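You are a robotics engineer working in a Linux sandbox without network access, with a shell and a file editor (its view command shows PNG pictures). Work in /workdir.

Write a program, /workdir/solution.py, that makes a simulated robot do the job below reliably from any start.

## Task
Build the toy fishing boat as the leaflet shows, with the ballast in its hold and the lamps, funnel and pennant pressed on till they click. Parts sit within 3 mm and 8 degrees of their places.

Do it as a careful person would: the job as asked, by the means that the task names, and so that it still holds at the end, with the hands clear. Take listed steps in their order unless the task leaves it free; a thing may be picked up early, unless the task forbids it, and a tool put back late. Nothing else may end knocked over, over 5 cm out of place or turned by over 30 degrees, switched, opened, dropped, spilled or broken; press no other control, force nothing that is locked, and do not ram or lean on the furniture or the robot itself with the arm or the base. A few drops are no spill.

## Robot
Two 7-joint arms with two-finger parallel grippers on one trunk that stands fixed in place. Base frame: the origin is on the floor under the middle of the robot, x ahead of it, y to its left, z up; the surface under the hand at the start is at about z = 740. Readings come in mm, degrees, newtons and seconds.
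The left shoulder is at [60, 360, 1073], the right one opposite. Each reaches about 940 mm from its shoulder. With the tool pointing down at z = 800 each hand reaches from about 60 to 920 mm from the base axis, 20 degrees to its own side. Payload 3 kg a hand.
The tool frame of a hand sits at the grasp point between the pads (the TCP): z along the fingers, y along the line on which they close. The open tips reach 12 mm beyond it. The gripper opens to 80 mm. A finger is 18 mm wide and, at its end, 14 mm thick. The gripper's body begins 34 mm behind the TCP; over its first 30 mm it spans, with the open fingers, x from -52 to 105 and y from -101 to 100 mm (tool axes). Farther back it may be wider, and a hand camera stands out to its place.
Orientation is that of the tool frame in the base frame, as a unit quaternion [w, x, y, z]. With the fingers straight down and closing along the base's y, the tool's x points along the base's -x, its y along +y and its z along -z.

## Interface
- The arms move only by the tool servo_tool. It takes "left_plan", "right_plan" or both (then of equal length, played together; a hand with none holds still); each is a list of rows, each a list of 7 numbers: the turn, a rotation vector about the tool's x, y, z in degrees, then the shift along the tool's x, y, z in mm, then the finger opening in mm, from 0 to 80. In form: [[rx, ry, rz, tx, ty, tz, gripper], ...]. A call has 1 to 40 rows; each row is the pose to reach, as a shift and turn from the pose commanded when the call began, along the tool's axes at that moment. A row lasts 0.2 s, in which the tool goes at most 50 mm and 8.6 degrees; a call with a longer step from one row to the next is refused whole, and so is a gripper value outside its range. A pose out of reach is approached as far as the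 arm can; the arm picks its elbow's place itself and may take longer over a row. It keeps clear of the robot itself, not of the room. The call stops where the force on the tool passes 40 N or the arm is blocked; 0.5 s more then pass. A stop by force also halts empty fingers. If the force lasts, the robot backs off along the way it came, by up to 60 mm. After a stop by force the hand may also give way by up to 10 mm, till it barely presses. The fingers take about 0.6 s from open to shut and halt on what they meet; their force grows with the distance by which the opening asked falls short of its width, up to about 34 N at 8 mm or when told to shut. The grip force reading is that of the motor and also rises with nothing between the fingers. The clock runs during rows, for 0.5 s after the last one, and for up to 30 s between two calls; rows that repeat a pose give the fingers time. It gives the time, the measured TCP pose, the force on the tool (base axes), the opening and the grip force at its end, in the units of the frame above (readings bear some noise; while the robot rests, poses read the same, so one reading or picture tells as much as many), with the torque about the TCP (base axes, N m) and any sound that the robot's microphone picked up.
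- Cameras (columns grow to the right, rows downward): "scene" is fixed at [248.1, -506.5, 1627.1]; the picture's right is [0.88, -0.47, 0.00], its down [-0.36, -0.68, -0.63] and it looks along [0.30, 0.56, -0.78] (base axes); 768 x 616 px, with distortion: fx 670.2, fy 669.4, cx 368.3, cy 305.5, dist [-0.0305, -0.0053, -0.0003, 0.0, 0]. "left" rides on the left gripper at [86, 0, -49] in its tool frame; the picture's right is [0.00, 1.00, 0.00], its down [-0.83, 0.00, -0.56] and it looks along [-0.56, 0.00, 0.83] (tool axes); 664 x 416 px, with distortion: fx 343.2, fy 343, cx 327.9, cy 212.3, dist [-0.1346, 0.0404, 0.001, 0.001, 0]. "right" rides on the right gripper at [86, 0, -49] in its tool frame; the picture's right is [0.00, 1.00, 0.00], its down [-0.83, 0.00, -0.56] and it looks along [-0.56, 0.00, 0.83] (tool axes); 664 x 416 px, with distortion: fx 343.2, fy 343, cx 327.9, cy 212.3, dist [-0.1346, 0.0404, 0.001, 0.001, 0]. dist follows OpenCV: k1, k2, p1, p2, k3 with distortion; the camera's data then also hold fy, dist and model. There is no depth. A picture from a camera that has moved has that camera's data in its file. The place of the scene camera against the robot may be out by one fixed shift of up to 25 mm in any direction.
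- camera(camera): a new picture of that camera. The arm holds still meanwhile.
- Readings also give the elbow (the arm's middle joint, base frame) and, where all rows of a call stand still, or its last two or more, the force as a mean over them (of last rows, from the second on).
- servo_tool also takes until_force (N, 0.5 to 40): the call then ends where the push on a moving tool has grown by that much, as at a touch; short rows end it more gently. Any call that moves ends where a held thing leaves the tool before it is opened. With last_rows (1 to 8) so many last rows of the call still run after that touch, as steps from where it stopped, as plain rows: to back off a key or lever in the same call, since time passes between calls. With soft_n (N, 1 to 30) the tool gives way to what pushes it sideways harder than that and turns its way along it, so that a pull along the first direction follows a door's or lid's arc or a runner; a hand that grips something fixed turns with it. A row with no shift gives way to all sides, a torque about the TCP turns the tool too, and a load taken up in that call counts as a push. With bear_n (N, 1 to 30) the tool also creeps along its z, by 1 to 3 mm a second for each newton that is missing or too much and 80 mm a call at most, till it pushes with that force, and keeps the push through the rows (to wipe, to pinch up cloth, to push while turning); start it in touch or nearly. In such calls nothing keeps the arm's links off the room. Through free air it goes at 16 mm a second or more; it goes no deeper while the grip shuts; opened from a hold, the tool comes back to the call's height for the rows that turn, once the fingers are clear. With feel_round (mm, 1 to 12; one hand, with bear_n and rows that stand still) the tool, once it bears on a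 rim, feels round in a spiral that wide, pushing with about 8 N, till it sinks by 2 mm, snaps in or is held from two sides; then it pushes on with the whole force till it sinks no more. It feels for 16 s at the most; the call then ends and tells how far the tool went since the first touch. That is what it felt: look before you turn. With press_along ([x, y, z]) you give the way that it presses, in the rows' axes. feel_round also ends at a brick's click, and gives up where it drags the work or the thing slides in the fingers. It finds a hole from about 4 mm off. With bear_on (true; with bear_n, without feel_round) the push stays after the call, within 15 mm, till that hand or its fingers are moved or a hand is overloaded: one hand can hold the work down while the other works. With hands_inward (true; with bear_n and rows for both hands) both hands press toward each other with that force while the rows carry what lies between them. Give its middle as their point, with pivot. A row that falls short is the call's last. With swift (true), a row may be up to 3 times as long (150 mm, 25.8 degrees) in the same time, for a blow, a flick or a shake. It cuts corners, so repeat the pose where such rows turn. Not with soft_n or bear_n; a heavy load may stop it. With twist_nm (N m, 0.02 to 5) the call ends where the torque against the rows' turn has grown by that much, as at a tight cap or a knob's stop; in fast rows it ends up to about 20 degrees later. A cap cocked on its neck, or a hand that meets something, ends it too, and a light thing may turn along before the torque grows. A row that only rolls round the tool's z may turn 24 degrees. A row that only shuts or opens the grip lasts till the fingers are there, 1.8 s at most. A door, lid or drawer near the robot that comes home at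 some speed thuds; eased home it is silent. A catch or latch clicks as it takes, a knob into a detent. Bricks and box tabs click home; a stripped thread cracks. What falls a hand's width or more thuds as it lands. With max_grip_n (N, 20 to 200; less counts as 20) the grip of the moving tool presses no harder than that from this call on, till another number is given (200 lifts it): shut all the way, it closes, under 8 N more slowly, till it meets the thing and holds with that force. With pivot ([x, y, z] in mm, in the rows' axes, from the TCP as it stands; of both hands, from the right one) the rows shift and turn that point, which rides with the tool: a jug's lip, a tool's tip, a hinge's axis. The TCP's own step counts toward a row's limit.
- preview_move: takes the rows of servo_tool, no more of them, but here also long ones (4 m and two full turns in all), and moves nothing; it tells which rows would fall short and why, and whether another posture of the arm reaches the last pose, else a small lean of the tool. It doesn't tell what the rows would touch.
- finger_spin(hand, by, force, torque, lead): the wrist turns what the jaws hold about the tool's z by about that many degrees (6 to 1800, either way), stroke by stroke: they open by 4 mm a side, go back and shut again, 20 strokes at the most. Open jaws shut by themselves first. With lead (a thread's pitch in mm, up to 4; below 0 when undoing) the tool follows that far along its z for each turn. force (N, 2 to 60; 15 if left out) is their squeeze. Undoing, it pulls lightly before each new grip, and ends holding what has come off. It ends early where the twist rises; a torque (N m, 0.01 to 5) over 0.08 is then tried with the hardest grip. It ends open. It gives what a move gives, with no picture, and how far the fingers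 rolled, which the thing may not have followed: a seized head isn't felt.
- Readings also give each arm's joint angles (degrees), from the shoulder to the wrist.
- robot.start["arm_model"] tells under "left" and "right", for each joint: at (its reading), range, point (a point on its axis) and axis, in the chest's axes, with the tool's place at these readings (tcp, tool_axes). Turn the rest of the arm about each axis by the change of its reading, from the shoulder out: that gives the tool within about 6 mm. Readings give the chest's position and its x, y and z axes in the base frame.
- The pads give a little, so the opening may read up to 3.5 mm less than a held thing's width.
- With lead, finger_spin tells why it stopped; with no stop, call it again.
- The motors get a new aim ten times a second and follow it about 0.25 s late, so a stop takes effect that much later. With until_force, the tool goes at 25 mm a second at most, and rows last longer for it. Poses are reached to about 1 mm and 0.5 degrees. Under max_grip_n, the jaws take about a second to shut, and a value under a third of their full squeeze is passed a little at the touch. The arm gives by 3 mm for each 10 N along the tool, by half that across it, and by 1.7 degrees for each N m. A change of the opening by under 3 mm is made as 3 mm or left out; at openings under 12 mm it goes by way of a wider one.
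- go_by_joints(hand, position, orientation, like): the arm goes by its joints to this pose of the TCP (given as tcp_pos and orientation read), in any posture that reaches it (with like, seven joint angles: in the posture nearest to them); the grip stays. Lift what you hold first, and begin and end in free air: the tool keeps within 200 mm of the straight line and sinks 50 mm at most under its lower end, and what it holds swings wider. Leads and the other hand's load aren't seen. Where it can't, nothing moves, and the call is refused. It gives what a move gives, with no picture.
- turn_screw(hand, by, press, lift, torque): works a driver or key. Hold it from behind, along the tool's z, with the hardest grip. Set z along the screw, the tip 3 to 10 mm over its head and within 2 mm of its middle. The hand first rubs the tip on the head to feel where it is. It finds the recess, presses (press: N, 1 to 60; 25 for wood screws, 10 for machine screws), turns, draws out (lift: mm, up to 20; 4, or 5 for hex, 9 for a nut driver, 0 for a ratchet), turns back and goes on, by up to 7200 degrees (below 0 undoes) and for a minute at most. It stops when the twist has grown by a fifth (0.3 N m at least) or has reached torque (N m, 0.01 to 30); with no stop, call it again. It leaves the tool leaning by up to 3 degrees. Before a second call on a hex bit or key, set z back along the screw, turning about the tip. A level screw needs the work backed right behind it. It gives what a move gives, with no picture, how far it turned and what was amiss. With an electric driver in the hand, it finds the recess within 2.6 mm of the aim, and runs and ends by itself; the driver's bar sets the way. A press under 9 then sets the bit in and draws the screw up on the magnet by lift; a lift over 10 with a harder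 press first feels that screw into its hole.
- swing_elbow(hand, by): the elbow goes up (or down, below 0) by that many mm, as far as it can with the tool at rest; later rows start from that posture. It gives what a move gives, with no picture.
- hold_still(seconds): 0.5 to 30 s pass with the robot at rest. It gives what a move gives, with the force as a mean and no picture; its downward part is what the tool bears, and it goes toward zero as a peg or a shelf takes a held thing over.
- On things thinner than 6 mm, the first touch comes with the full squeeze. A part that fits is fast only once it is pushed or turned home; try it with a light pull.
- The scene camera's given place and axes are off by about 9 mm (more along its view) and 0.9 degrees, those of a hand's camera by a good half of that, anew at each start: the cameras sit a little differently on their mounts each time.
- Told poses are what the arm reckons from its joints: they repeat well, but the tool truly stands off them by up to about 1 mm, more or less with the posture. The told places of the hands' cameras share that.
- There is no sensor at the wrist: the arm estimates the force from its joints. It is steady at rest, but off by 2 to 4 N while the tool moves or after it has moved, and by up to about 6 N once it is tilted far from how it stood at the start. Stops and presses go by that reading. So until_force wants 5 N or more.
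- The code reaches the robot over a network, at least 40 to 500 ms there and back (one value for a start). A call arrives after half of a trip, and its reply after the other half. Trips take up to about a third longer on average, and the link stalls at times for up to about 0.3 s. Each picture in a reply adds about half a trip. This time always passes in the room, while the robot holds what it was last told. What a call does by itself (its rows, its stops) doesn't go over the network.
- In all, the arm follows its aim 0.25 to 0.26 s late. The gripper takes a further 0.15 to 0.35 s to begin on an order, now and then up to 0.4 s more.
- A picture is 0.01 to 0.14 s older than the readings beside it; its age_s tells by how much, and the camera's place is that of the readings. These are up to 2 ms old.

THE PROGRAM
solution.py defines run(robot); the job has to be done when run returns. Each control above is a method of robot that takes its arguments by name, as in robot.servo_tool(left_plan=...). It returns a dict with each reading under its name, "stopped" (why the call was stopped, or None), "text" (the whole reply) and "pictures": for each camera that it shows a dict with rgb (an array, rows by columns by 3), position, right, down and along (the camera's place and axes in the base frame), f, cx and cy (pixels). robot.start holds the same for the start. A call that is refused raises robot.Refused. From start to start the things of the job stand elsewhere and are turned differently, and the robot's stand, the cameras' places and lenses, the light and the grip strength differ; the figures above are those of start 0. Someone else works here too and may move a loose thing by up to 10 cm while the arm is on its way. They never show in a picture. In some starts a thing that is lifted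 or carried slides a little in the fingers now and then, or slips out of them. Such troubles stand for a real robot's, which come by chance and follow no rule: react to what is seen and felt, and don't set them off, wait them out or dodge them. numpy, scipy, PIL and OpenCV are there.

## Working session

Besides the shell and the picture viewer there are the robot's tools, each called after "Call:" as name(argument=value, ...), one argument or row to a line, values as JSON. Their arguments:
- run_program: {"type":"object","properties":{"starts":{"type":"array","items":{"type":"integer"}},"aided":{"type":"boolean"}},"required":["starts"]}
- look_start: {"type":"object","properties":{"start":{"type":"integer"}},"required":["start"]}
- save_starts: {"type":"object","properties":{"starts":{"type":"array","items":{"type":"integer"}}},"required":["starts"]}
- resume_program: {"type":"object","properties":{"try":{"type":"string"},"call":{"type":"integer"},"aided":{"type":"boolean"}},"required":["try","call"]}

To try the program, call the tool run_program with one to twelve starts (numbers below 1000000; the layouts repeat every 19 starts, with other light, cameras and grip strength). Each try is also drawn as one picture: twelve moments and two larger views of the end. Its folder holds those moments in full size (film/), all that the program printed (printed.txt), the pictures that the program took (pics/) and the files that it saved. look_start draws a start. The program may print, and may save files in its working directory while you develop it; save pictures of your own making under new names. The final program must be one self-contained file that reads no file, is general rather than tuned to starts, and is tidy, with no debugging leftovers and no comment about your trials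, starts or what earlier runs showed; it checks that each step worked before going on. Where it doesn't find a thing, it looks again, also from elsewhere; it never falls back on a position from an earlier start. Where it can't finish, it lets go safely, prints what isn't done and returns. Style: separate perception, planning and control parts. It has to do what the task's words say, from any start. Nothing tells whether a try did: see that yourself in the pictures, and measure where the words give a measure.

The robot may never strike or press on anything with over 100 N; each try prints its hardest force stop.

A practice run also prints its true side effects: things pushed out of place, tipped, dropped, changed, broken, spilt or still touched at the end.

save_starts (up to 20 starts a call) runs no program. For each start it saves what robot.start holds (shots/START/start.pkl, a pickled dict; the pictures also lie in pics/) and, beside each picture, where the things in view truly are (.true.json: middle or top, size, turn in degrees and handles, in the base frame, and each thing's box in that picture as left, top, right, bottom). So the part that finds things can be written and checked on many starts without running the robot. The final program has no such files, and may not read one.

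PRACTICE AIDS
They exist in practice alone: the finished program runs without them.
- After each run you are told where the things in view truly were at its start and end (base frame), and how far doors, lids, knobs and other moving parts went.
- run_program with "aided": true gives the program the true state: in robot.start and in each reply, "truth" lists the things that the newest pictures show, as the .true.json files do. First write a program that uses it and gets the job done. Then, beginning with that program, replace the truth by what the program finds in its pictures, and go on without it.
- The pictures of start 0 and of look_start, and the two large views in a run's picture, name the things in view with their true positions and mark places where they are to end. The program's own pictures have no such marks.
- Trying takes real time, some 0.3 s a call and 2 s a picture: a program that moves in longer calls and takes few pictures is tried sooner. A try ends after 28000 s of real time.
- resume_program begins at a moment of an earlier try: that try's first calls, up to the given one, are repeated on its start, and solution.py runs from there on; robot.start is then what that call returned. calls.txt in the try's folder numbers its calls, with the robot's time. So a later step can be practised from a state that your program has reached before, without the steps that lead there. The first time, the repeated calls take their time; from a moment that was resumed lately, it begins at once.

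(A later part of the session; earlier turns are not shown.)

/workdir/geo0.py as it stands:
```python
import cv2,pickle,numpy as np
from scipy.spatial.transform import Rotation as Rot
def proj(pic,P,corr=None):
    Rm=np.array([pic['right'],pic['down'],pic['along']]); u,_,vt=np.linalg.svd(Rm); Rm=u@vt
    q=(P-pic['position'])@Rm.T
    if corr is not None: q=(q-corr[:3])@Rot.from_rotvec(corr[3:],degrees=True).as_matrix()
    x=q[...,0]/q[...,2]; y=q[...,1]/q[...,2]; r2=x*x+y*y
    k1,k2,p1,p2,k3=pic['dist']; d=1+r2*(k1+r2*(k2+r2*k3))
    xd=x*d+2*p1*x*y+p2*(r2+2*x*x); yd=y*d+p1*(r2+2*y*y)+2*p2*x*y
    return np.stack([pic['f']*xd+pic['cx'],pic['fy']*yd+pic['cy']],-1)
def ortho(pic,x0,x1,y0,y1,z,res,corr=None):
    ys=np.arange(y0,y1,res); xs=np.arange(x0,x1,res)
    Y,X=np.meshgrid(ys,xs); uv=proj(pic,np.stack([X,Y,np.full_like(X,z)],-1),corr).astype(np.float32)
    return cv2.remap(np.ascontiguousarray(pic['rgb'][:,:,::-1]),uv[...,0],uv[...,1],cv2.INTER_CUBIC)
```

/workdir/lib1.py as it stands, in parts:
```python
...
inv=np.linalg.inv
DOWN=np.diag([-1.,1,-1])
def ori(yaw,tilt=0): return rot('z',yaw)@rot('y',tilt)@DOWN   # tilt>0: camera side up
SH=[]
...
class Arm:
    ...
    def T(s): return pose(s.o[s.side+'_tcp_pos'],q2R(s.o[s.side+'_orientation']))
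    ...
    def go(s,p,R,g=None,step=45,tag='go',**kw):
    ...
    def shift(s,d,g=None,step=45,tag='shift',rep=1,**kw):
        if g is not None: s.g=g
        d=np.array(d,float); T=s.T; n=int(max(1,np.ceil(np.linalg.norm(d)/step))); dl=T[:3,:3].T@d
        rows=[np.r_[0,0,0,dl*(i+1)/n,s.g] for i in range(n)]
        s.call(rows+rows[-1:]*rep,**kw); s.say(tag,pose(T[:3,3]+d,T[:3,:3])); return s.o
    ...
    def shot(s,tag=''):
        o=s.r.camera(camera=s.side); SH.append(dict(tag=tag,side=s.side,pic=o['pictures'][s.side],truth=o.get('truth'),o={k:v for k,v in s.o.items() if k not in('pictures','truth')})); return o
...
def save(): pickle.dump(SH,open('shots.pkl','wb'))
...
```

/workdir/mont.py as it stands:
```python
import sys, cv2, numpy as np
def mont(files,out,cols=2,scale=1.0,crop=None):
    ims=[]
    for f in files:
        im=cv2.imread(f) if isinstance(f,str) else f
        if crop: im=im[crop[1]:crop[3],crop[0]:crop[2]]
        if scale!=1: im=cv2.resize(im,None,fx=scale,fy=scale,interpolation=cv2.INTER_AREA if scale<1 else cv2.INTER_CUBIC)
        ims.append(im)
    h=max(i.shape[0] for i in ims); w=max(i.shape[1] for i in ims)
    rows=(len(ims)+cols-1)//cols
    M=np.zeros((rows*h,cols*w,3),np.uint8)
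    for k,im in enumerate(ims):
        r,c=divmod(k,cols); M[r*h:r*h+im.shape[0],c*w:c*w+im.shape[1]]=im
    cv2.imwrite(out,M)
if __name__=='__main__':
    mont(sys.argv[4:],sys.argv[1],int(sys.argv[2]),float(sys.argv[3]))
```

Call:
run_program(
  starts=[12,13,14,15,16,17,18],
  aided=true,
)

```text
start 12: the program ran to its end; ended at 71 s after 44 calls; force stops 0; side effects: none; picture: runs/009_start12/film.png
truly, at the start (base frame, mm): ballast weight middle [512.0, -254.0, 750.0], turned 123.0 degrees; hatch cover middle [644.0, -220.0, 751.0], turned -117.0 degrees; deck house middle [685.0, 339.0, 752.0], turned -89.0 degrees; wheelhouse middle [488.0, 303.0, 753.0], turned -26.0 degrees; wheelhouse roof middle [767.0, 367.0, 744.0], turned -72.0 degrees; net drum middle [813.0, 236.0, 755.0], turned -19.0 degrees; toy lifebuoy middle [548.0, -50.0, 745.0], turned -155.0 degrees; mast middle [785.0, -245.0, 809.0], turned -110.0 degrees; lookout tub middle [686.0, -342.0, 747.0], turned -44.0 degrees; roof lamp middle [521.0, -167.0, 747.0], turned 60.0 degrees; port lamp middle [772.0, 85.0, 747.0], turned 103.0 degrees; starboard lamp middle [540.0, 208.0, 747.0], turned 57.0 degrees; ship funnel middle [497.0, 110.0, 752.0], turned -80.0 degrees; pennant middle [768.0, -19.0, 745.0], turned -79.0 degrees; mast block middle [785.0, -245.0, 754.0], turned -110.0 degrees; toy hull middle [660.0, 50.0, 809.0], turned -90.0 degrees
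truly, at the end (base frame, mm): ballast weight middle [512.0, -254.0, 750.0], turned 123.0 degrees; hatch cover middle [644.0, -220.0, 751.0], turned -117.0 degrees; deck house middle [685.0, 339.0, 752.0], turned -89.0 degrees; wheelhouse middle [488.0, 303.0, 753.0], turned -26.0 degrees; wheelhouse roof middle [767.0, 367.0, 744.0], turned -72.0 degrees; net drum middle [813.0, 236.0, 755.0], turned -19.0 degrees; toy lifebuoy middle [548.0, -50.0, 745.0], turned -155.0 degrees; mast middle [785.0, -245.0, 809.0], turned -110.0 degrees; lookout tub middle [686.0, -342.0, 747.0], turned -44.0 degrees; roof lamp middle [521.0, -167.0, 747.0], turned 60.0 degrees; port lamp middle [772.0, 85.0, 747.0], turned 103.0 degrees; starboard lamp middle [540.0, 208.0, 747.0], turned 57.0 degrees; ship funnel middle [497.0, 110.0, 752.0], turned -80.0 degrees; pennant middle [768.0, -19.0, 745.0], turned -79.0 degrees

start 13: the program ran to its end; ended at 66 s after 44 calls; force stops 0; side effects: none; picture: runs/009_start13/film.png
truly, at the start (base frame, mm): ballast weight middle [590.0, -255.0, 750.0], turned 1.0 degrees; hatch cover middle [504.0, 46.0, 751.0], turned -109.0 degrees; deck house middle [557.0, 331.0, 752.0], turned 14.0 degrees; wheelhouse middle [874.0, 324.0, 753.0], turned -86.0 degrees; wheelhouse roof middle [780.0, 261.0, 744.0], turned -37.0 degrees; net drum middle [811.0, 151.0, 755.0], turned 130.0 degrees; toy lifebuoy middle [488.0, 158.0, 745.0], turned 85.0 degrees; mast middle [765.0, -184.0, 809.0], turned -78.0 degrees; lookout tub middle [534.0, -82.0, 747.0], turned 94.0 degrees; roof lamp middle [846.0, -250.0, 747.0], turned 129.0 degrees; port lamp middle [819.0, -124.0, 747.0], turned -161.0 degrees; starboard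 lamp middle [682.0, 300.0, 747.0], turned -156.0 degrees; ship funnel middle [734.0, 353.0, 752.0], turned 60.0 degrees; pennant middle [814.0, -306.0, 745.0], turned 171.0 degrees; toy hull middle [660.0, 50.0, 809.0], turned -90.0 degrees; mast block middle [765.0, -184.0, 754.0], turned -78.0 degrees
truly, at the end (base frame, mm): ballast weight middle [590.0, -255.0, 750.0], turned 1.0 degrees; hatch cover middle [504.0, 46.0, 751.0], turned -109.0 degrees; deck house middle [557.0, 331.0, 752.0], turned 14.0 degrees; wheelhouse middle [874.0, 324.0, 753.0], turned -86.0 degrees; wheelhouse roof middle [780.0, 261.0, 744.0], turned -37.0 degrees; net drum middle [811.0, 151.0, 755.0], turned 130.0 degrees; toy lifebuoy middle [488.0, 158.0, 745.0], turned 85.0 degrees; mast middle [765.0, -184.0, 809.0], turned -78.0 degrees; lookout tub middle [534.0, -82.0, 747.0], turned 94.0 degrees; roof lamp middle [846.0, -250.0, 747.0], turned 129.0 degrees; starboard lamp middle [682.0, 300.0, 747.0], turned -156.0 degrees; ship funnel middle [734.0, 353.0, 752.0], turned 60.0 degrees; pennant middle [814.0, -306.0, 745.0], turned 171.0 degrees

start 14: the program ran to its end; ended at 69 s after 44 calls; force stops 0; side effects: none; picture: runs/009_start14/film.png
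truly, at the start (base frame, mm): ballast weight middle [478.0, -50.0, 750.0], turned -111.0 degrees; hatch cover middle [691.0, -301.0, 751.0], turned 131.0 degrees; deck house middle [532.0, 424.0, 752.0], turned 88.0 degrees; wheelhouse middle [425.0, 221.0, 753.0], turned -163.0 degrees; wheelhouse roof middle [442.0, 119.0, 744.0], turned -76.0 degrees; net drum middle [561.0, 342.0, 755.0], turned -81.0 degrees; toy lifebuoy middle [721.0, 81.0, 745.0], turned -174.0 degrees; mast middle [647.0, -187.0, 809.0], turned -89.0 degrees; lookout tub middle [403.0, -183.0, 747.0], turned -135.0 degrees; roof lamp middle [765.0, -3.0, 747.0], turned -124.0 degrees; port lamp middle [773.0, 188.0, 747.0], turned -111.0 degrees; starboard lamp middle [499.0, 244.0, 747.0], turned 33.0 degrees; ship funnel middle [795.0, 70.0, 752.0], turned -177.0 degrees; pennant middle [757.0, -96.0, 745.0], turned -16.0 degrees; mast block middle [647.0, -187.0, 754.0], turned -89.0 degrees; toy hull middle [610.0, 50.0, 809.0], turned -90.0 degrees
truly, at the end (base frame, mm): ballast weight middle [478.0, -50.0, 750.0], turned -111.0 degrees; hatch cover middle [691.0, -301.0, 751.0], turned 131.0 degrees; deck house middle [532.0, 424.0, 752.0], turned 88.0 degrees; wheelhouse middle [425.0, 221.0, 753.0], turned -163.0 degrees; wheelhouse roof middle [442.0, 119.0, 744.0], turned -76.0 degrees; net drum middle [561.0, 342.0, 755.0], turned -81.0 degrees; toy lifebuoy middle [721.0, 81.0, 745.0], turned -174.0 degrees; mast middle [647.0, -187.0, 809.0], turned -89.0 degrees; lookout tub middle [403.0, -183.0, 747.0], turned -135.0 degrees; roof lamp middle [765.0, -3.0, 747.0], turned -124.0 degrees; port lamp middle [773.0, 188.0, 747.0], turned -111.0 degrees; starboard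 lamp middle [499.0, 244.0, 747.0], turned 33.0 degrees; ship funnel middle [795.0, 70.0, 752.0], turned -177.0 degrees; pennant middle [757.0, -96.0, 745.0], turned -16.0 degrees

start 15: the program ran to its end; ended at 88 s after 44 calls; force stops 0; side effects: none; picture: runs/009_start15/film.png
truly, at the start (base frame, mm): ballast weight middle [635.0, -259.0, 750.0], turned -47.0 degrees; hatch cover middle [852.0, -205.0, 751.0], turned 32.0 degrees; deck house middle [607.0, 359.0, 752.0], turned -79.0 degrees; wheelhouse middle [465.0, -12.0, 753.0], turned 115.0 degrees; wheelhouse roof middle [749.0, 421.0, 744.0], turned -111.0 degrees; net drum middle [733.0, 205.0, 755.0], turned -166.0 degrees; toy lifebuoy middle [459.0, 114.0, 745.0], turned 16.0 degrees; mast middle [727.0, -200.0, 809.0], turned -94.0 degrees; lookout tub middle [569.0, -281.0, 747.0], turned -164.0 degrees; roof lamp middle [745.0, 270.0, 747.0], turned -8.0 degrees; port lamp middle [518.0, 78.0, 747.0], turned -131.0 degrees; starboard lamp middle [720.0, -52.0, 747.0], turned 173.0 degrees; ship funnel middle [418.0, 191.0, 752.0], turned 74.0 degrees; pennant middle [521.0, -207.0, 745.0], turned 88.0 degrees; toy hull middle [610.0, 50.0, 809.0], turned -90.0 degrees; mast block middle [727.0, -200.0, 754.0], turned -94.0 degrees
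truly, at the end (base frame, mm): ballast weight middle [635.0, -259.0, 750.0], turned -47.0 degrees; hatch cover middle [852.0, -205.0, 751.0], turned 32.0 degrees; deck house middle [607.0, 359.0, 752.0], turned -79.0 degrees; wheelhouse middle [465.0, -12.0, 753.0], turned 115.0 degrees; wheelhouse roof middle [749.0, 421.0, 744.0], turned -111.0 degrees; net drum middle [733.0, 205.0, 755.0], turned -166.0 degrees; toy lifebuoy middle [459.0, 114.0, 745.0], turned 16.0 degrees; mast middle [727.0, -200.0, 809.0], turned -94.0 degrees; lookout tub middle [569.0, -281.0, 747.0], turned -164.0 degrees; roof lamp middle [745.0, 270.0, 747.0], turned -8.0 degrees; port lamp middle [518.0, 78.0, 747.0], turned -131.0 degrees; starboard lamp middle [720.0, -52.0, 747.0], turned 173.0 degrees; ship funnel middle [418.0, 191.0, 752.0], turned 74.0 degrees; pennant middle [521.0, -207.0, 745.0], turned 88.0 degrees

start 16: the program ran to its end; ended at 66 s after 44 calls; force stops 0; side effects: none; picture: runs/009_start16/film.png
truly, at the start (base frame, mm): ballast weight middle [875.0, -270.0, 750.0], turned 71.0 degrees; hatch cover middle [465.0, -95.0, 751.0], turned -46.0 degrees; deck house middle [683.0, 387.0, 752.0], turned 105.0 degrees; wheelhouse middle [593.0, 360.0, 753.0], turned -157.0 degrees; wheelhouse roof middle [770.0, 331.0, 744.0], turned -114.0 degrees; net drum middle [783.0, 436.0, 755.0], turned 173.0 degrees; toy lifebuoy middle [492.0, 67.0, 745.0], turned -44.0 degrees; mast middle [697.0, -261.0, 809.0], turned -96.0 degrees; lookout tub middle [775.0, -178.0, 747.0], turned 24.0 degrees; roof lamp middle [808.0, -107.0, 747.0], turned -96.0 degrees; port lamp middle [790.0, 87.0, 747.0], turned -151.0 degrees;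 starboard lamp middle [841.0, 25.0, 747.0], turned -143.0 degrees; ship funnel middle [787.0, 228.0, 752.0], turned 110.0 degrees; pennant middle [603.0, -188.0, 745.0], turned 154.0 degrees; mast block middle [697.0, -261.0, 754.0], turned -96.0 degrees; toy hull middle [660.0, 50.0, 809.0], turned -90.0 degrees
truly, at the end (base frame, mm): ballast weight middle [875.0, -270.0, 750.0], turned 71.0 degrees; hatch cover middle [465.0, -95.0, 751.0], turned -46.0 degrees; deck house middle [683.0, 387.0, 752.0], turned 105.0 degrees; wheelhouse middle [593.0, 360.0, 753.0], turned -157.0 degrees; wheelhouse roof middle [770.0, 331.0, 744.0], turned -114.0 degrees; net drum middle [783.0, 436.0, 755.0], turned 173.0 degrees; toy lifebuoy middle [492.0, 67.0, 745.0], turned -44.0 degrees; mast middle [697.0, -261.0, 809.0], turned -96.0 degrees; lookout tub middle [775.0, -178.0, 747.0], turned 24.0 degrees; roof lamp middle [808.0, -107.0, 747.0], turned -96.0 degrees; port lamp middle [790.0, 87.0, 747.0], turned -151.0 degrees; starboard lamp middle [841.0, 25.0, 747.0], turned -143.0 degrees; ship funnel middle [787.0, 228.0, 752.0], turned 110.0 degrees; pennant middle [603.0, -188.0, 745.0], turned 154.0 degrees

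start 17: the program ran to its end; ended at 72 s after 44 calls; force stops 0; side effects: none; picture: runs/009_start17/film.png
truly, at the start (base frame, mm): ballast weight middle [660.0, -421.0, 750.0], turned 49.0 degrees; hatch cover middle [614.0, -232.0, 751.0], turned -83.0 degrees; deck house middle [793.0, 69.0, 752.0], turned -77.0 degrees; wheelhouse middle [404.0, 175.0, 753.0], turned 179.0 degrees; wheelhouse roof middle [741.0, 299.0, 744.0], turned -58.0 degrees; net drum middle [526.0, 347.0, 755.0], turned -28.0 degrees; toy lifebuoy middle [460.0, 99.0, 745.0], turned 84.0 degrees; mast middle [811.0, -113.0, 809.0], turned -61.0 degrees; lookout tub middle [912.0, -131.0, 747.0], turned -89.0 degrees; roof lamp middle [497.0, 21.0, 747.0], turned -161.0 degrees; port lamp middle [805.0, 251.0, 747.0], turned 56.0 degrees; starboard lamp middle [711.0, -328.0, 747.0], turned -73.0 degrees; ship funnel middle [641.0, 292.0, 752.0], turned -25.0 degrees; pennant middle [450.0, -169.0, 745.0], turned -128.0 degrees; toy hull middle [660.0, 50.0, 809.0], turned -90.0 degrees; mast block middle [811.0, -113.0, 754.0], turned -61.0 degrees
truly, at the end (base frame, mm): ballast weight middle [660.0, -421.0, 750.0], turned 49.0 degrees; hatch cover middle [614.0, -232.0, 751.0], turned -83.0 degrees; deck house middle [793.0, 69.0, 752.0], turned -77.0 degrees; wheelhouse roof middle [741.0, 299.0, 744.0], turned -58.0 degrees; mast middle [811.0, -113.0, 809.0], turned -61.0 degrees; lookout tub middle [912.0, -131.0, 747.0], turned -89.0 degrees; roof lamp middle [497.0, 21.0, 747.0], turned -161.0 degrees; port lamp middle [805.0, 251.0, 747.0], turned 56.0 degrees; starboard lamp middle [711.0, -328.0, 747.0], turned -73.0 degrees; ship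 funnel middle [641.0, 292.0, 752.0], turned -25.0 degrees; pennant middle [450.0, -169.0, 745.0], turned -128.0 degrees

start 18: the program ran to its end; ended at 71 s after 44 calls; force stops 0; side effects: none; picture: runs/009_start18/film.png
truly, at the start (base frame, mm): ballast weight middle [796.0, -350.0, 750.0], turned -18.0 degrees; hatch cover middle [476.0, 52.0, 751.0], turned 89.0 degrees; deck house middle [675.0, 378.0, 752.0], turned -142.0 degrees; wheelhouse middle [625.0, 248.0, 753.0], turned 127.0 degrees; wheelhouse roof middle [495.0, 232.0, 744.0], turned -106.0 degrees; net drum middle [746.0, 242.0, 755.0], turned 122.0 degrees; toy lifebuoy middle [782.0, -27.0, 745.0], turned -121.0 degrees; mast middle [866.0, -231.0, 809.0], turned -74.0 degrees; lookout tub middle [597.0, -270.0, 747.0], turned -105.0 degrees; roof lamp middle [804.0, -83.0, 747.0], turned -54.0 degrees; port lamp middle [806.0, 46.0, 747.0], turned -147.0 degrees; starboard lamp middle [481.0, -31.0, 747.0], turned 36.0 degrees; ship funnel middle [751.0, -104.0, 752.0], turned 77.0 degrees; pennant middle [704.0, -216.0, 745.0], turned -23.0 degrees; mast block middle [866.0, -231.0, 754.0], turned -74.0 degrees; toy hull middle [660.0, 0.0, 809.0], turned -90.0 degrees
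truly, at the end (base frame, mm): ballast weight middle [796.0, -350.0, 750.0], turned -18.0 degrees; hatch cover middle [476.0, 52.0, 751.0], turned 89.0 degrees; deck house middle [675.0, 378.0, 752.0], turned -142.0 degrees; wheelhouse middle [625.0, 248.0, 753.0], turned 127.0 degrees; wheelhouse roof middle [495.0, 232.0, 744.0], turned -106.0 degrees; net drum middle [746.0, 242.0, 755.0], turned 122.0 degrees; toy lifebuoy middle [782.0, -27.0, 745.0], turned -121.0 degrees; mast middle [866.0, -231.0, 809.0], turned -74.0 degrees; lookout tub middle [597.0, -270.0, 747.0], turned -105.0 degrees; roof lamp middle [804.0, -83.0, 747.0], turned -54.0 degrees; port lamp middle [806.0, 46.0, 747.0], turned -147.0 degrees; starboard lamp middle [481.0, -31.0, 747.0], turned 36.0 degrees; ship funnel middle [751.0, -104.0, 752.0], turned 77.0 degrees; pennant middle [704.0, -216.0, 745.0], turned -23.0 degrees
```

```bash
cd /workdir; mkdir -p data; for s in $(seq 0 18); do d=$(ls -d runs/00[789]_start$s); cp $d/shots.pkl data/s$s.pkl; cp $d/log.txt data/log$s.txt; done; cat data/log0.txt | cut -c1-260 | head -12; grep -h -v "\[\]$" data/log*.txt | cut -c1-330 | head -8; python - <<'E'
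import pickle,cv2
from mont import mont
S=pickle.load(open('data/s3.pkl','rb'))
mont([s['pic']['rgb'][:,:,::-1] for s in S[:4]+S[10:14]],'v/a.png',2,1.0)
E
```

```text
go left 1.4 [ 400.1  400.2 1079.8] err [ 0.1  0.2 -0.2] [-0.11  0.    0.  ] F [0.1, -0.2, 1.0] w 79.9 0.0 q [-2.1, -37.9, -4.2, 152.6, -2.8, 65.2, -4.2] []
go right 3.7 [ 399.3 -400.  1079.8] err [-0.7  0.  -0.2] [0.11 0.11 0.  ] F [-0.3, 0.7, -0.2] w 79.9 0.1 q [13.1, -39.8, -17.9, 152.4, -12.3, 66.6, 4.1] []
go left 4.9 [ 429.6  399.8 1070.1] err [-0.4 -0.2  0.1] [ 0.34 -0.18 -0.04] F [-1.4, -0.2, 1.1] w 79.9 0.0 q [-1.5, -21.6, -3.5, 139.1, -2.9, 77.2, -3.6] []
go left 7.1 [ 690.3  400.6 1069.2] err [ 0.3  0.6 -0.8] [-0.11  0.06  0.01] F [-0.6, -1.1, 2.7] w 79.9 0.2 q [-1.0, 25.2, -3.0, 81.7, 0.4, 88.2, -4.0] []
go left 8.9 [ 690.   179.  1070.3] err [ 0.  -1.   0.3] [-0.01  0.06 -0.11] F [0.1, -1.1, 0.9] w 79.9 0.0 q [12.2, 30.1, 3.5, 74.0, 2.2, 90.5, 15.2] []
go left 11.1 [ 430.4  160.3 1070.9] err [0.4 0.3 0.9] [-0.11  0.06  0.01] F [-0.2, -0.3, 1.5] w 79.9 0.0 q [16.6, -13.8, 8.4, 131.7, 8.5, 75.8, 21.4] []
go left 12.9 [555.7 100.3 955.4] err [-0.3  0.3 -1.1] [0.11 0.   0.11] F [0.0, 0.5, 2.4] w 79.9 0.1 q [17.7, 10.5, 10.2, 123.5, -2.7, 46.2, 29.8] []
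go left 15.2 [553.4  62.2 945.3] err [ 0.47 -0.73  0.58] [-0.33  0.05  0.19] F [0.2, -1.2, 1.7] w 79.9 0.1 q [28.0, 13.1, 5.1, 121.9, -15.4, 43.8, 89.2] []
go left 19.9 [610.5 154.3 957.3] err [0.5 0.3 0.8] [ 0.24 -0.08 -0.16] F [-1.4, -0.5, 1.8] w 30.0 0.0 q [3.1, 15.1, 18.2, 117.4, -6.5, 48.4, -65.2] []
go left 23.5 [577.6  94.2 962.3] err [-0.41 -0.16  0.03] [-0.06  0.33 -0.15] F [0.5, 0.0, 3.0] w 30.0 0.0 q [8.8, 8.6, 18.8, 131.2, -53.2, 25.2, -97.5] []
go left 27.1 [604.7  67.7 961.9] err [ 0.34 -0.31 -0.37] [ 0.08 -0.26  0.28] F [0.4, -1.3, 0.8] w 79.9 0.1 q [22.2, 27.0, 15.8, 98.3, -35.2, 74.3, -46.9] []
go left 30.6 [600.6 106.5 965.3] err [0.25 0.93 0.22] [-0.17  0.16 -0.03] F [-1.6, -2.0, 1.1] w 9.1 0.1 q [15.5, 23.5, 11.3, 100.3, -5.5, 71.8, -1.2] []
go right 39.0 [ 689.2   -0.7 1070.8] err [ -0.8 -20.7   0.8] [ 0.1   0.06 -0.13] F [0.0, 0.2, -0.5] w 79.9 0.1 q [27.1, 57.7, 1.2, 26.8, 6.4, 108.6, 29.4] ['right hand out of reach, approached as far as the arm can: row 5 (row 5: the arm is stretched; short by 21.0 mm and 0.0 degrees)']
go right 43.6 [ 689.    -0.6 1068.7] err [ -1.  -70.6  -1.3] [-0.01  0.06 -0.11] F [0.2, 1.5, 1.2] w 80.0 0.1 q [24.9, 58.1, 9.1, 26.7, -0.1, 108.5, 30.7] ['right hand out of reach, approached as far as the arm can: row 4 (row 4: the arm is stretched; short by 27.0 mm and 0.0 degrees)']
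go right 63.2 [643.1 169.6 962.9] err [-11.26 -12.39   0.63] [ 4.41  2.12 26.75] F [0.6, -1.1, 1.1] w 80.0 0.1 q [49.6, 66.3, -3.6, 30.8, -21.3, 88.3, -77.3] ['right hand out of reach, approached as far as the arm can: row 10 (row 10: the arm is stretched; short by 6.0 mm and 7.0 degrees)']
go right 65.0 [643. 166. 962.] err [-7.35 21.57 -3.08] [-8.01  0.12 88.06] F [0.2, -0.5, 1.3] w 10.6 0.0 q [48.9, 68.4, -4.7, 26.4, -17.0, 90.7, -70.4] ['right hand out of reach, approached as far as the arm can: row 2 (row 2: the arm is stretched; short by 2.0 mm and 3.0 degrees)']
go right 43.2 [ 688.8    1.2 1069.3] err [ -1.2 -18.8  -0.7] [ 0.1  -0.07 -0.13] F [1.3, -1.4, 0.5] w 79.9 0.1 q [26.2, 59.7, 5.4, 23.6, 2.9, 109.8, 30.2] ['right hand out of reach, approached as far as the arm can: row 5 (row 5: the arm is stretched; short by 19.0 mm and 0.0 degrees)']
go right 62.3 [648.4 125.9 961.9] err [-5.96 -6.09 -0.37] [ 2.75  1.89 11.58] F [-1.0, -1.5, 0.5] w 79.9 0.1 q [48.3, 66.9, -7.1, 29.3, -17.6, 95.6, -67.1] ['right hand out of reach, approached as far as the arm can: row 13 (row 13: the arm is stretched; short by 6.0 mm and 7.0 degrees)']
```

View /workdir/v/a.png

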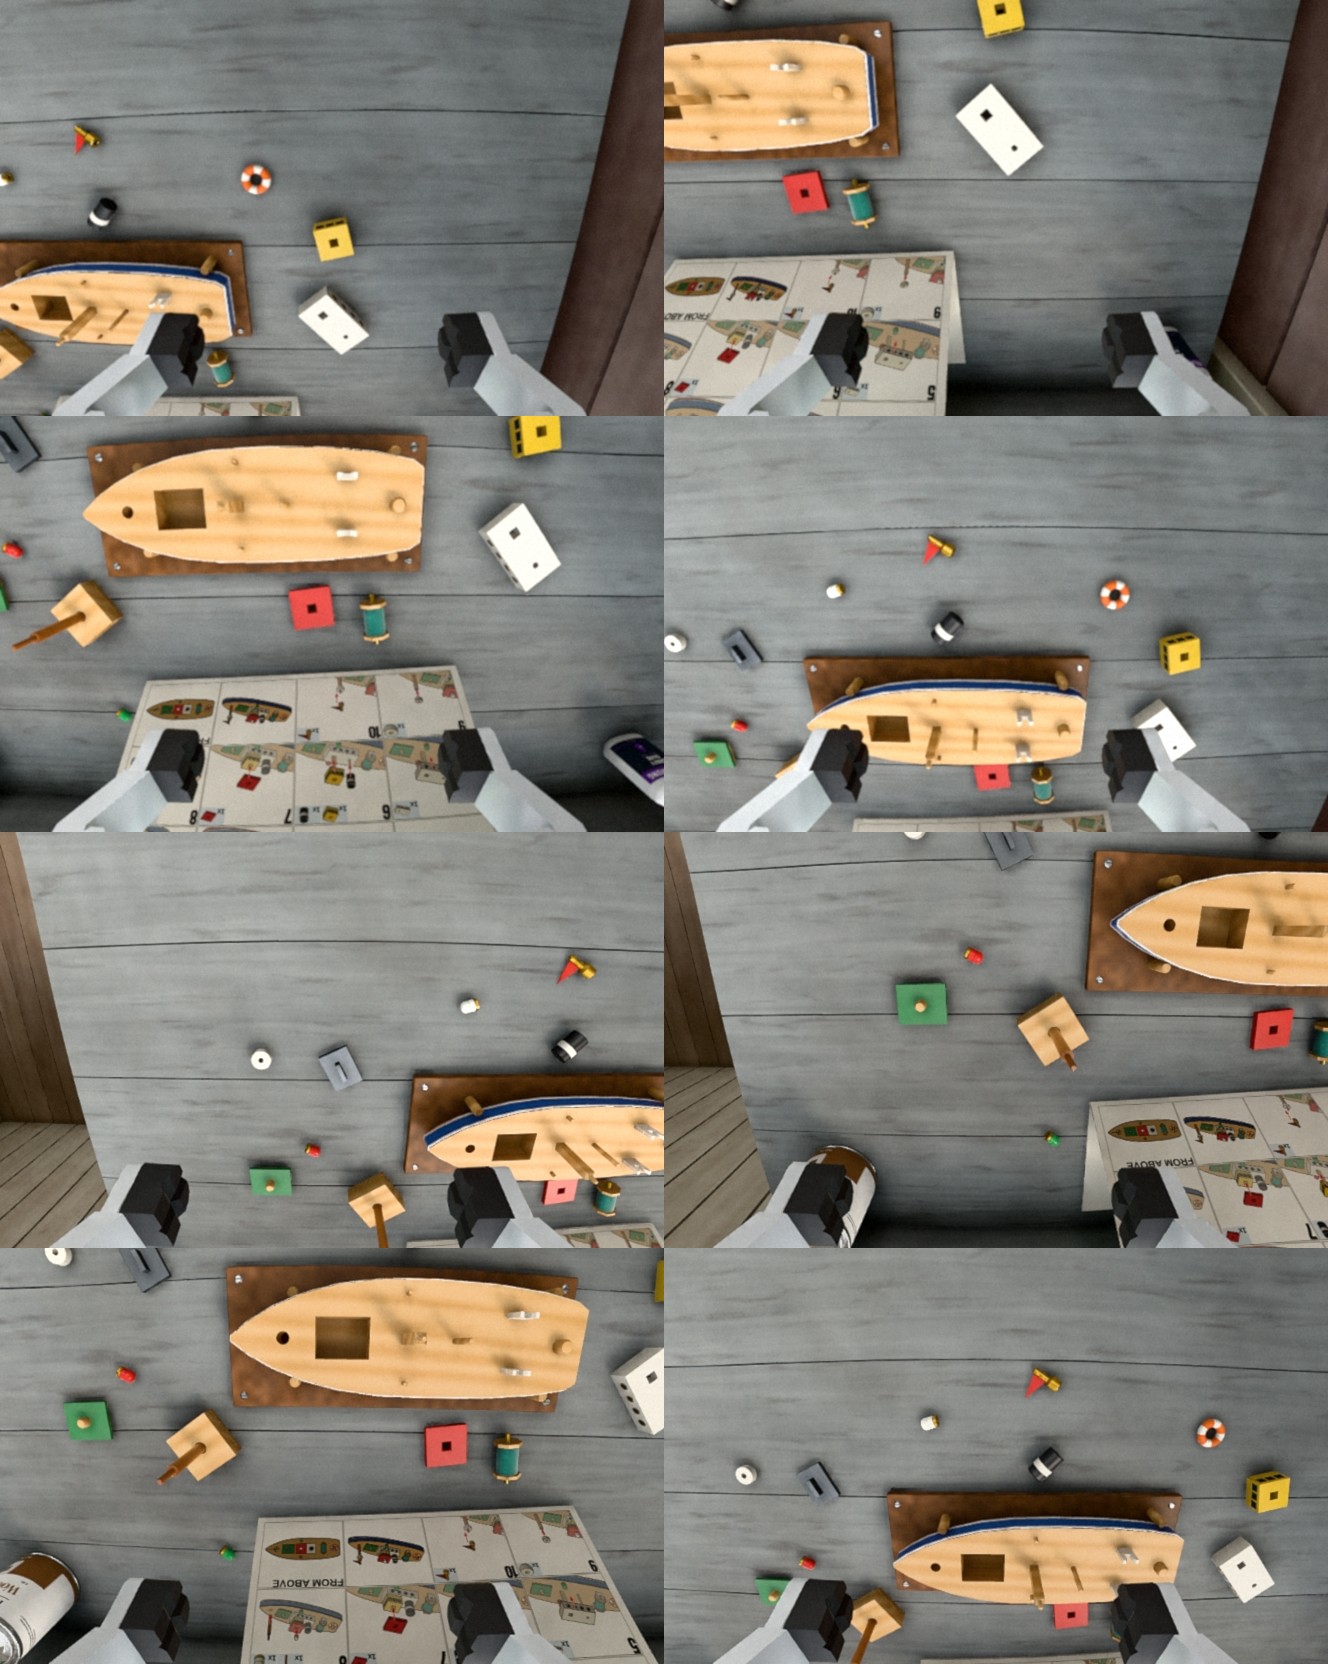

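```bash
cd /workdir; ls v; python - <<'E'
import pickle,cv2,numpy as np
from mont import mont
S=pickle.load(open('runs/004_start0/shots.pkl','rb'))
print(len(S),type(S[0]),S[0].keys() if hasattr(S[0],'keys') else '')
E
```

```text
a.png
b.png
c.png
d.png
12 <class 'dict'> dict_keys(['tag', 'side', 'pic', 'keys', 'p', 'R'])
```

```bash
cd /workdir; python - <<'E'
import pickle,cv2,numpy as np
from mont import mont
S=pickle.load(open('runs/004_start0/shots.pkl','rb'))
mont([s['pic']['rgb'][::-1,::-1,::-1] for s in S[4:12]],'v/a.png',2,1.0)
E
```

```text
(no output)
```

View /workdir/v/a.png

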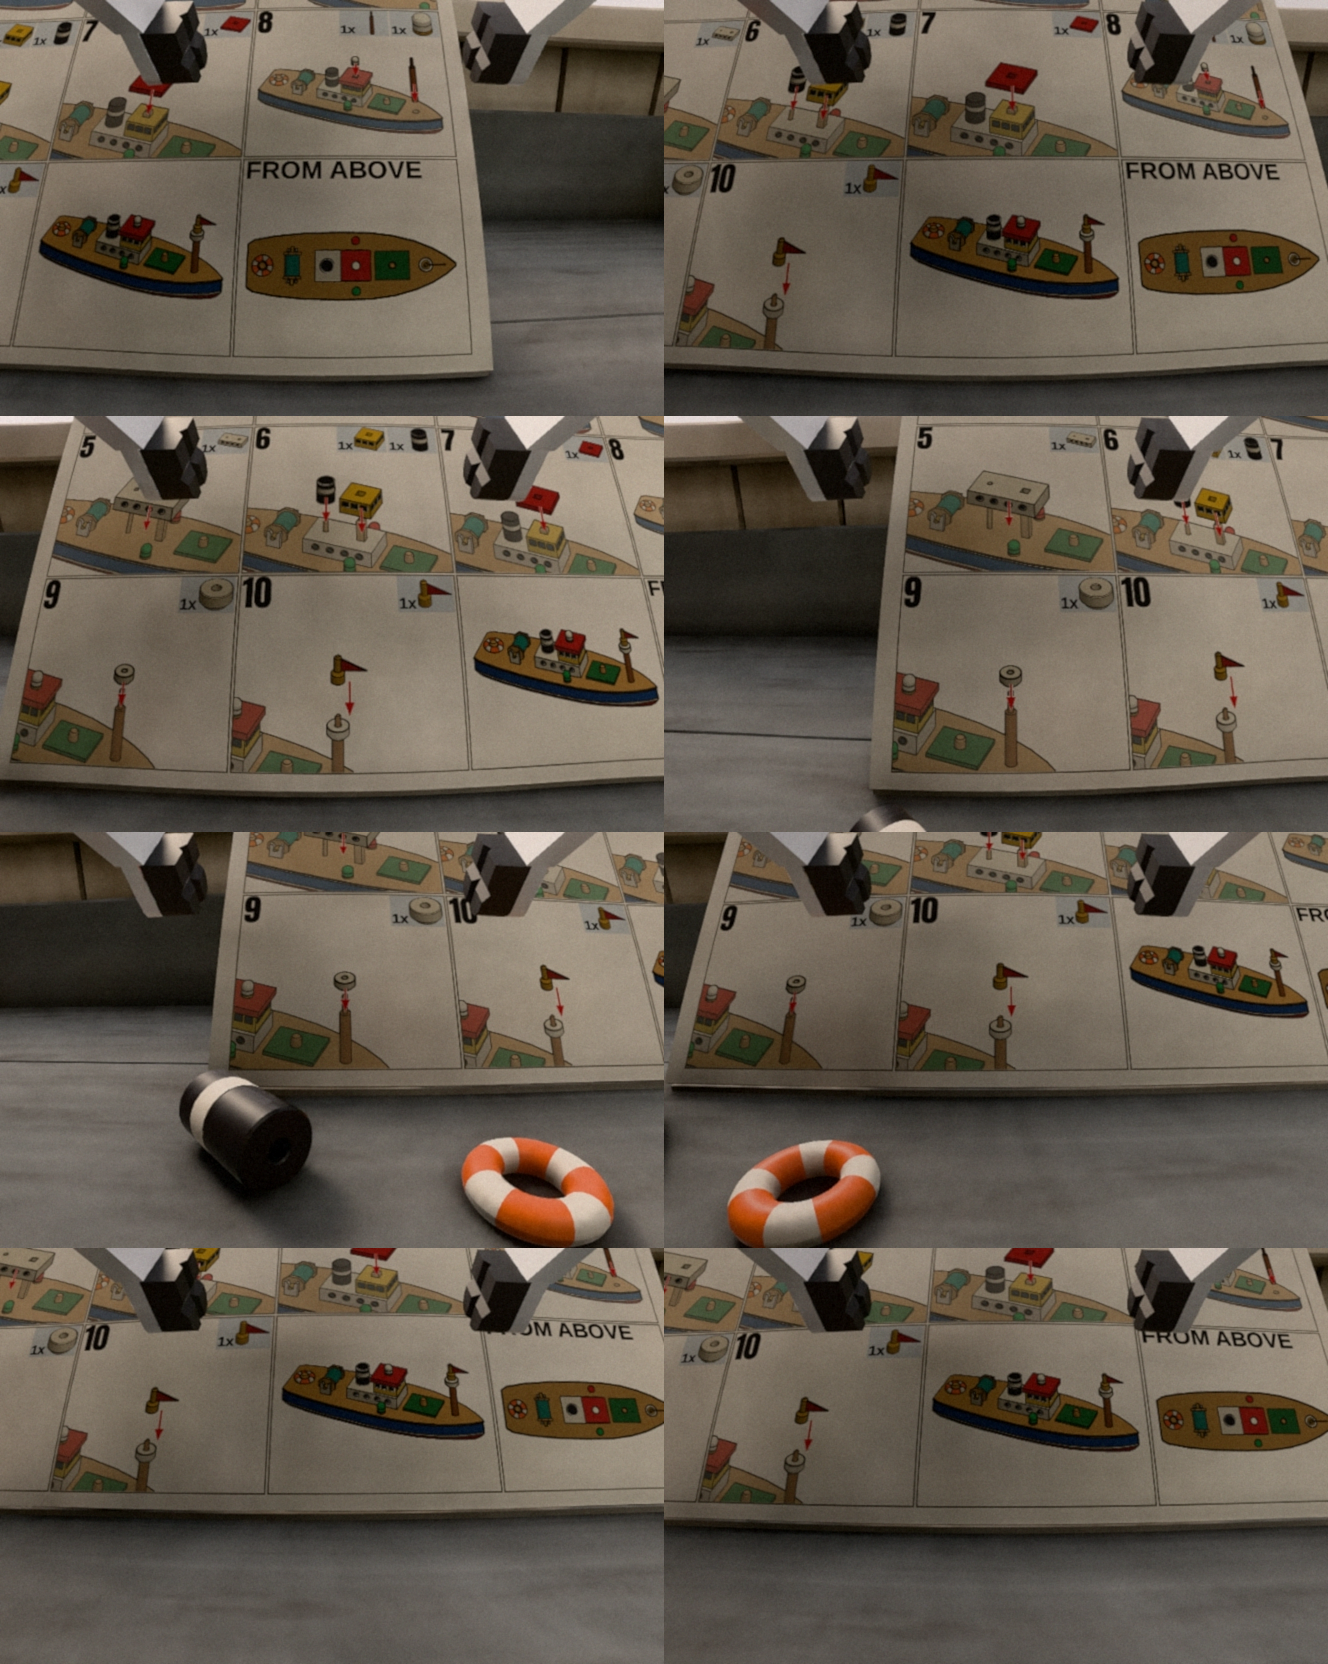

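```bash
cd /workdir; cat > mos.py <<'E'
import pickle,cv2,numpy as np,sys
from geo0 import *
from mont import mont
def mosaic(st,z=740,res=2.0):
    S=pickle.load(open(f'data/s{st}.pkl','rb')); S=[s for s in S if s['tag']=='survey']
    xs=np.arange(1200,100,-res); ys=np.arange(900,-900,-res); Y,X=np.meshgrid(ys,xs); P=np.stack([X,Y,np.full_like(X,z)],-1)
    best=np.full(X.shape,1e9); out=np.zeros(X.shape+(3,),np.uint8)
    for s in S:
        p=s['pic']; uv=proj(p,P).astype(np.float32); q=(P-p['position'])@np.array([p['right'],p['down'],p['along']]).T
        ok=(uv[...,0]>0)&(uv[...,0]<663)&(uv[...,1]>0)&(uv[...,1]<415)&(np.hypot(q[...,0],q[...,1])<1.4*q[...,2])&~((uv[...,1]>305)&(((uv[...,0]>20)&(uv[...,0]<215))|((uv[...,0]>430)&(uv[...,0]<640))))
        d=np.where(ok,np.linalg.norm(P-p['position'],axis=-1),1e9); im=cv2.remap(np.ascontiguousarray(p['rgb'][:,:,::-1]),uv[...,0],uv[...,1],cv2.INTER_LINEAR)
        m=d<best; out[m]=im[m]; best[m]=d[m]
    for x in range(200,1200,100):
        r=int((1200-x)/res); out[r,::6]=(0,255,255); cv2.putText(out,str(x),(2,r),0,.4,(0,255,255))
    for y in range(-800,900,100):
        c=int((900-y)/res); out[::6,c]=(0,255,255); cv2.putText(out,str(y),(c-10,10),0,.4,(0,255,255))
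    return out
if __name__=='__main__': mont([mosaic(int(s)) for s in sys.argv[1:]],'v/a.png',2)
E
python mos.py 3 5 9 17
```

```text
(no output)
```

View /workdir/v/a.png

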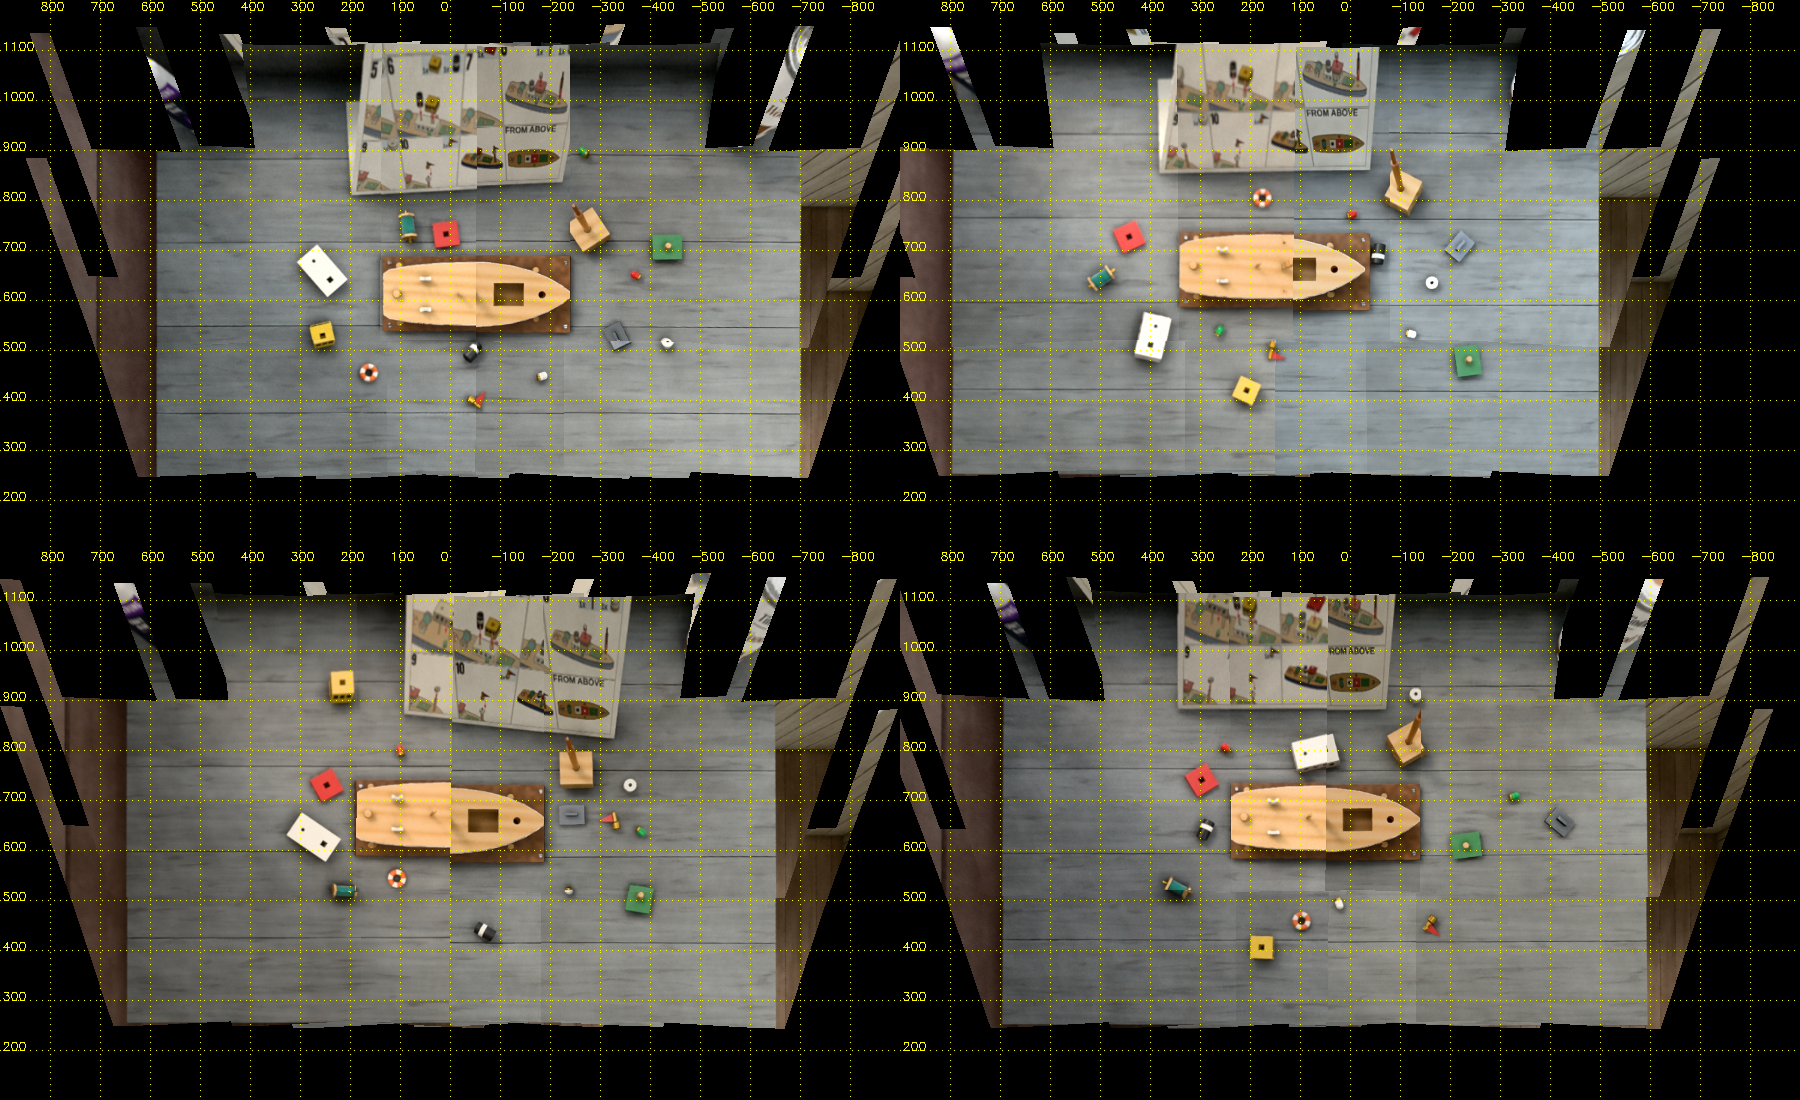

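```bash
cd /workdir; cat > exp1.py <<'E'
def run(robot):
    R=Arm(robot,'right'); L=Arm(robot,'left')
    L.go([400,400,1080],DOWN)
    m=np.array([660,-197,870.])
    O=ori(90)
    R.go([600,-250,1000],O,0)
    for x,y in [(-12,30),(-17,30),(-21,30),(-25,30),(-29,30),(-33,30),(-37,30),(-45,0),(-53,0),(-45,50),(-45,-50),(0,70),(0,95),(0,-95),(0,104),(25,0),(35,0),(50,0),(65,0),(80,0),(95,0),(104,0),(85,15),(85,25),(85,35),(50,12),(50,22)]:
        p=m-O@np.array([x,y,-25.])
        R.go([*R.T[:2,3],p[2]+45],O); R.go([*p[:2],p[2]+45],O); R.go(p,O)
        R.shift([0,0,-70],step=3,until_force=5)
        d=inv(R.T)@np.r_[m,1]
        print((x,y),d[:3].round(1),bool(R.o['stopped']),R.o['right_force'])
    R.go([*R.T[:2,3],1000],O)
    # pictures of the right hand
    for yaw in (0,90,180):
        R.go([520,-120,1050],ori(yaw),40)
        for t in (90,115):
            Rl=ori(-90,t+34)
            L.go(np.array([520,-120,1110])-Rl@(np.array([86,0,-49.])+np.array([-0.56,0,0.83])*330),Rl,80); L.shot('hand'); SH[-1]['other']=R.T
    save()
E
cat lib1.py exp1.py > solution.py
```

```text
(no output)
```

Call:
run_program(
  starts=[0],
  aided=true,
)

```text
start 0: the program ran to its end; ended at 238 s after 130 calls; force stops 0; side effects: none; picture: runs/010_start0/film.png
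truly, at the start (base frame, mm): ballast weight middle [717.0, -320.0, 750.0], turned 56.0 degrees; hatch cover middle [543.0, -148.0, 751.0], turned 68.0 degrees; deck house middle [468.0, 300.0, 752.0], turned 79.0 degrees; wheelhouse middle [679.0, 399.0, 753.0], turned 76.0 degrees; wheelhouse roof middle [468.0, 108.0, 744.0], turned -25.0 degrees; net drum middle [700.0, 325.0, 755.0], turned 121.0 degrees; toy lifebuoy middle [784.0, 209.0, 745.0], turned 125.0 degrees; mast middle [660.0, -197.0, 809.0], turned -61.0 degrees; lookout tub middle [453.0, -150.0, 747.0], turned -123.0 degrees; roof lamp middle [381.0, 26.0, 747.0], turned 42.0 degrees; port lamp middle [576.0, -337.0, 747.0], turned 30.0 degrees; starboard lamp middle [738.0, -99.0, 747.0], turned 138.0 degrees; ship funnel middle [805.0, 288.0, 752.0], turned 45.0 degrees; pennant middle [576.0, -271.0, 745.0], turned 109.0 degrees; toy hull middle [610.0, 100.0, 809.0], turned -90.0 degrees; mast block middle [660.0, -197.0, 754.0], turned -61.0 degrees
truly, at the end (base frame, mm): ballast weight middle [717.0, -320.0, 750.0], turned 56.0 degrees; hatch cover middle [543.0, -148.0, 751.0], turned 68.0 degrees; deck house middle [468.0, 300.0, 752.0], turned 79.0 degrees; wheelhouse middle [679.0, 399.0, 753.0], turned 76.0 degrees; wheelhouse roof middle [468.0, 108.0, 744.0], turned -25.0 degrees; net drum middle [700.0, 325.0, 755.0], turned 121.0 degrees; toy lifebuoy middle [784.0, 209.0, 745.0], turned 125.0 degrees; mast middle [650.0, -196.0, 809.0], turned -49.0 degrees; lookout tub middle [453.0, -150.0, 747.0], turned -123.0 degrees; roof lamp middle [381.0, 26.0, 747.0], turned 42.0 degrees; port lamp middle [576.0, -337.0, 747.0], turned 30.0 degrees; starboard lamp middle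 [738.0, -99.0, 747.0], turned 138.0 degrees; ship funnel middle [805.0, 288.0, 752.0], turned 45.0 degrees; pennant middle [576.0, -271.0, 745.0], turned 109.0 degrees; mast block middle [657.0, -198.0, 754.0], turned -60.0 degrees; toy hull middle [610.0, 100.0, 809.0], turned -90.0 degrees
(-12, 30) [-12.2  29.8 -34.5] True [0.1, 1.6, 0.9]
(-17, 30) [-16.7  30.1 -35.1] True [0.0, 1.2, -0.1]
(-21, 30) [-22.1  30.4 -62.5] True [0.0, 2.9, 1.3]
(-25, 30) [-25.4  29.9 -90.2] True [-1.0, 0.5, 0.4]
(-29, 30) [-29.7  29.6 -89.8] True [-0.7, 1.6, 1.4]
(-33, 30) [-33.3  29.5 -90.1] True [-1.1, 1.4, -0.1]
(-37, 30) [-36.9  30.1 -95. ] False [-1.4, 0.9, -0.8]
(-45, 0) [-45.2   0.6 -45.2] True [0.9, 0.7, 1.8]
(-53, 0) [-52.6   1.  -45.3] True [-2.2, 1.1, 1.0]
(-45, 50) [-44.7  50.5 -94.2] False [-0.8, -0.6, 1.0]
(-45, -50) [-44.4 -49.9 -95.4] False [0.2, -0.6, -1.0]
(0, 70) [ -0.2  71.  -34.4] True [-1.7, 1.3, 0.2]
(0, 95) [ -0.5  95.9 -95. ] False [-0.8, -0.4, 0.3]
(0, -95) [ -0.2 -93.9 -34.7] True [-0.8, 0.8, 2.1]
(0, 104) [  0.8 103.6 -95.1] False [0.2, 0.1, 0.2]
(25, 0) [ 25.3   1.2 -89.9] True [-0.1, 1.9, -0.2]
(35, 0) [ 35.    0.1 -90.1] True [-1.7, 0.5, 0.0]
(50, 0) [ 49.7  -0.2 -95.5] False [-0.4, 1.0, 0.3]
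(65, 0) [ 65.1   0.1 -94.6] False [-0.8, 0.6, 1.8]
(80, 0) [ 81.1   1.  -85.1] True [-1.1, -0.1, 0.7]
(95, 0) [ 95.4   0.5 -75.6] True [-1.1, -1.1, 1.4]
(104, 0) [104.3   1.  -94.7] False [0.1, 1.7, 1.3]
(85, 15) [ 85.4  15.7 -95.3] False [-0.7, 2.4, 0.0]
(85, 25) [ 85.8  25.3 -94.6] False [-1.1, 0.7, 1.1]
(85, 35) [ 85.1  35.5 -94.8] False [-0.6, 1.4, 0.9]
(50, 12) [ 49.2  13.3 -95.2] False [-0.9, 0.1, 1.3]
(50, 22) [ 50.5  22.8 -94.8] False [0.2, 1.5, 0.1]
refused row 1 steps farther than a row can; nothing moved
refused row 1 steps farther than a row can; nothing moved
refused row 1 steps farther than a row can; nothing moved
refused row 1 steps farther than a row can; nothing moved
```

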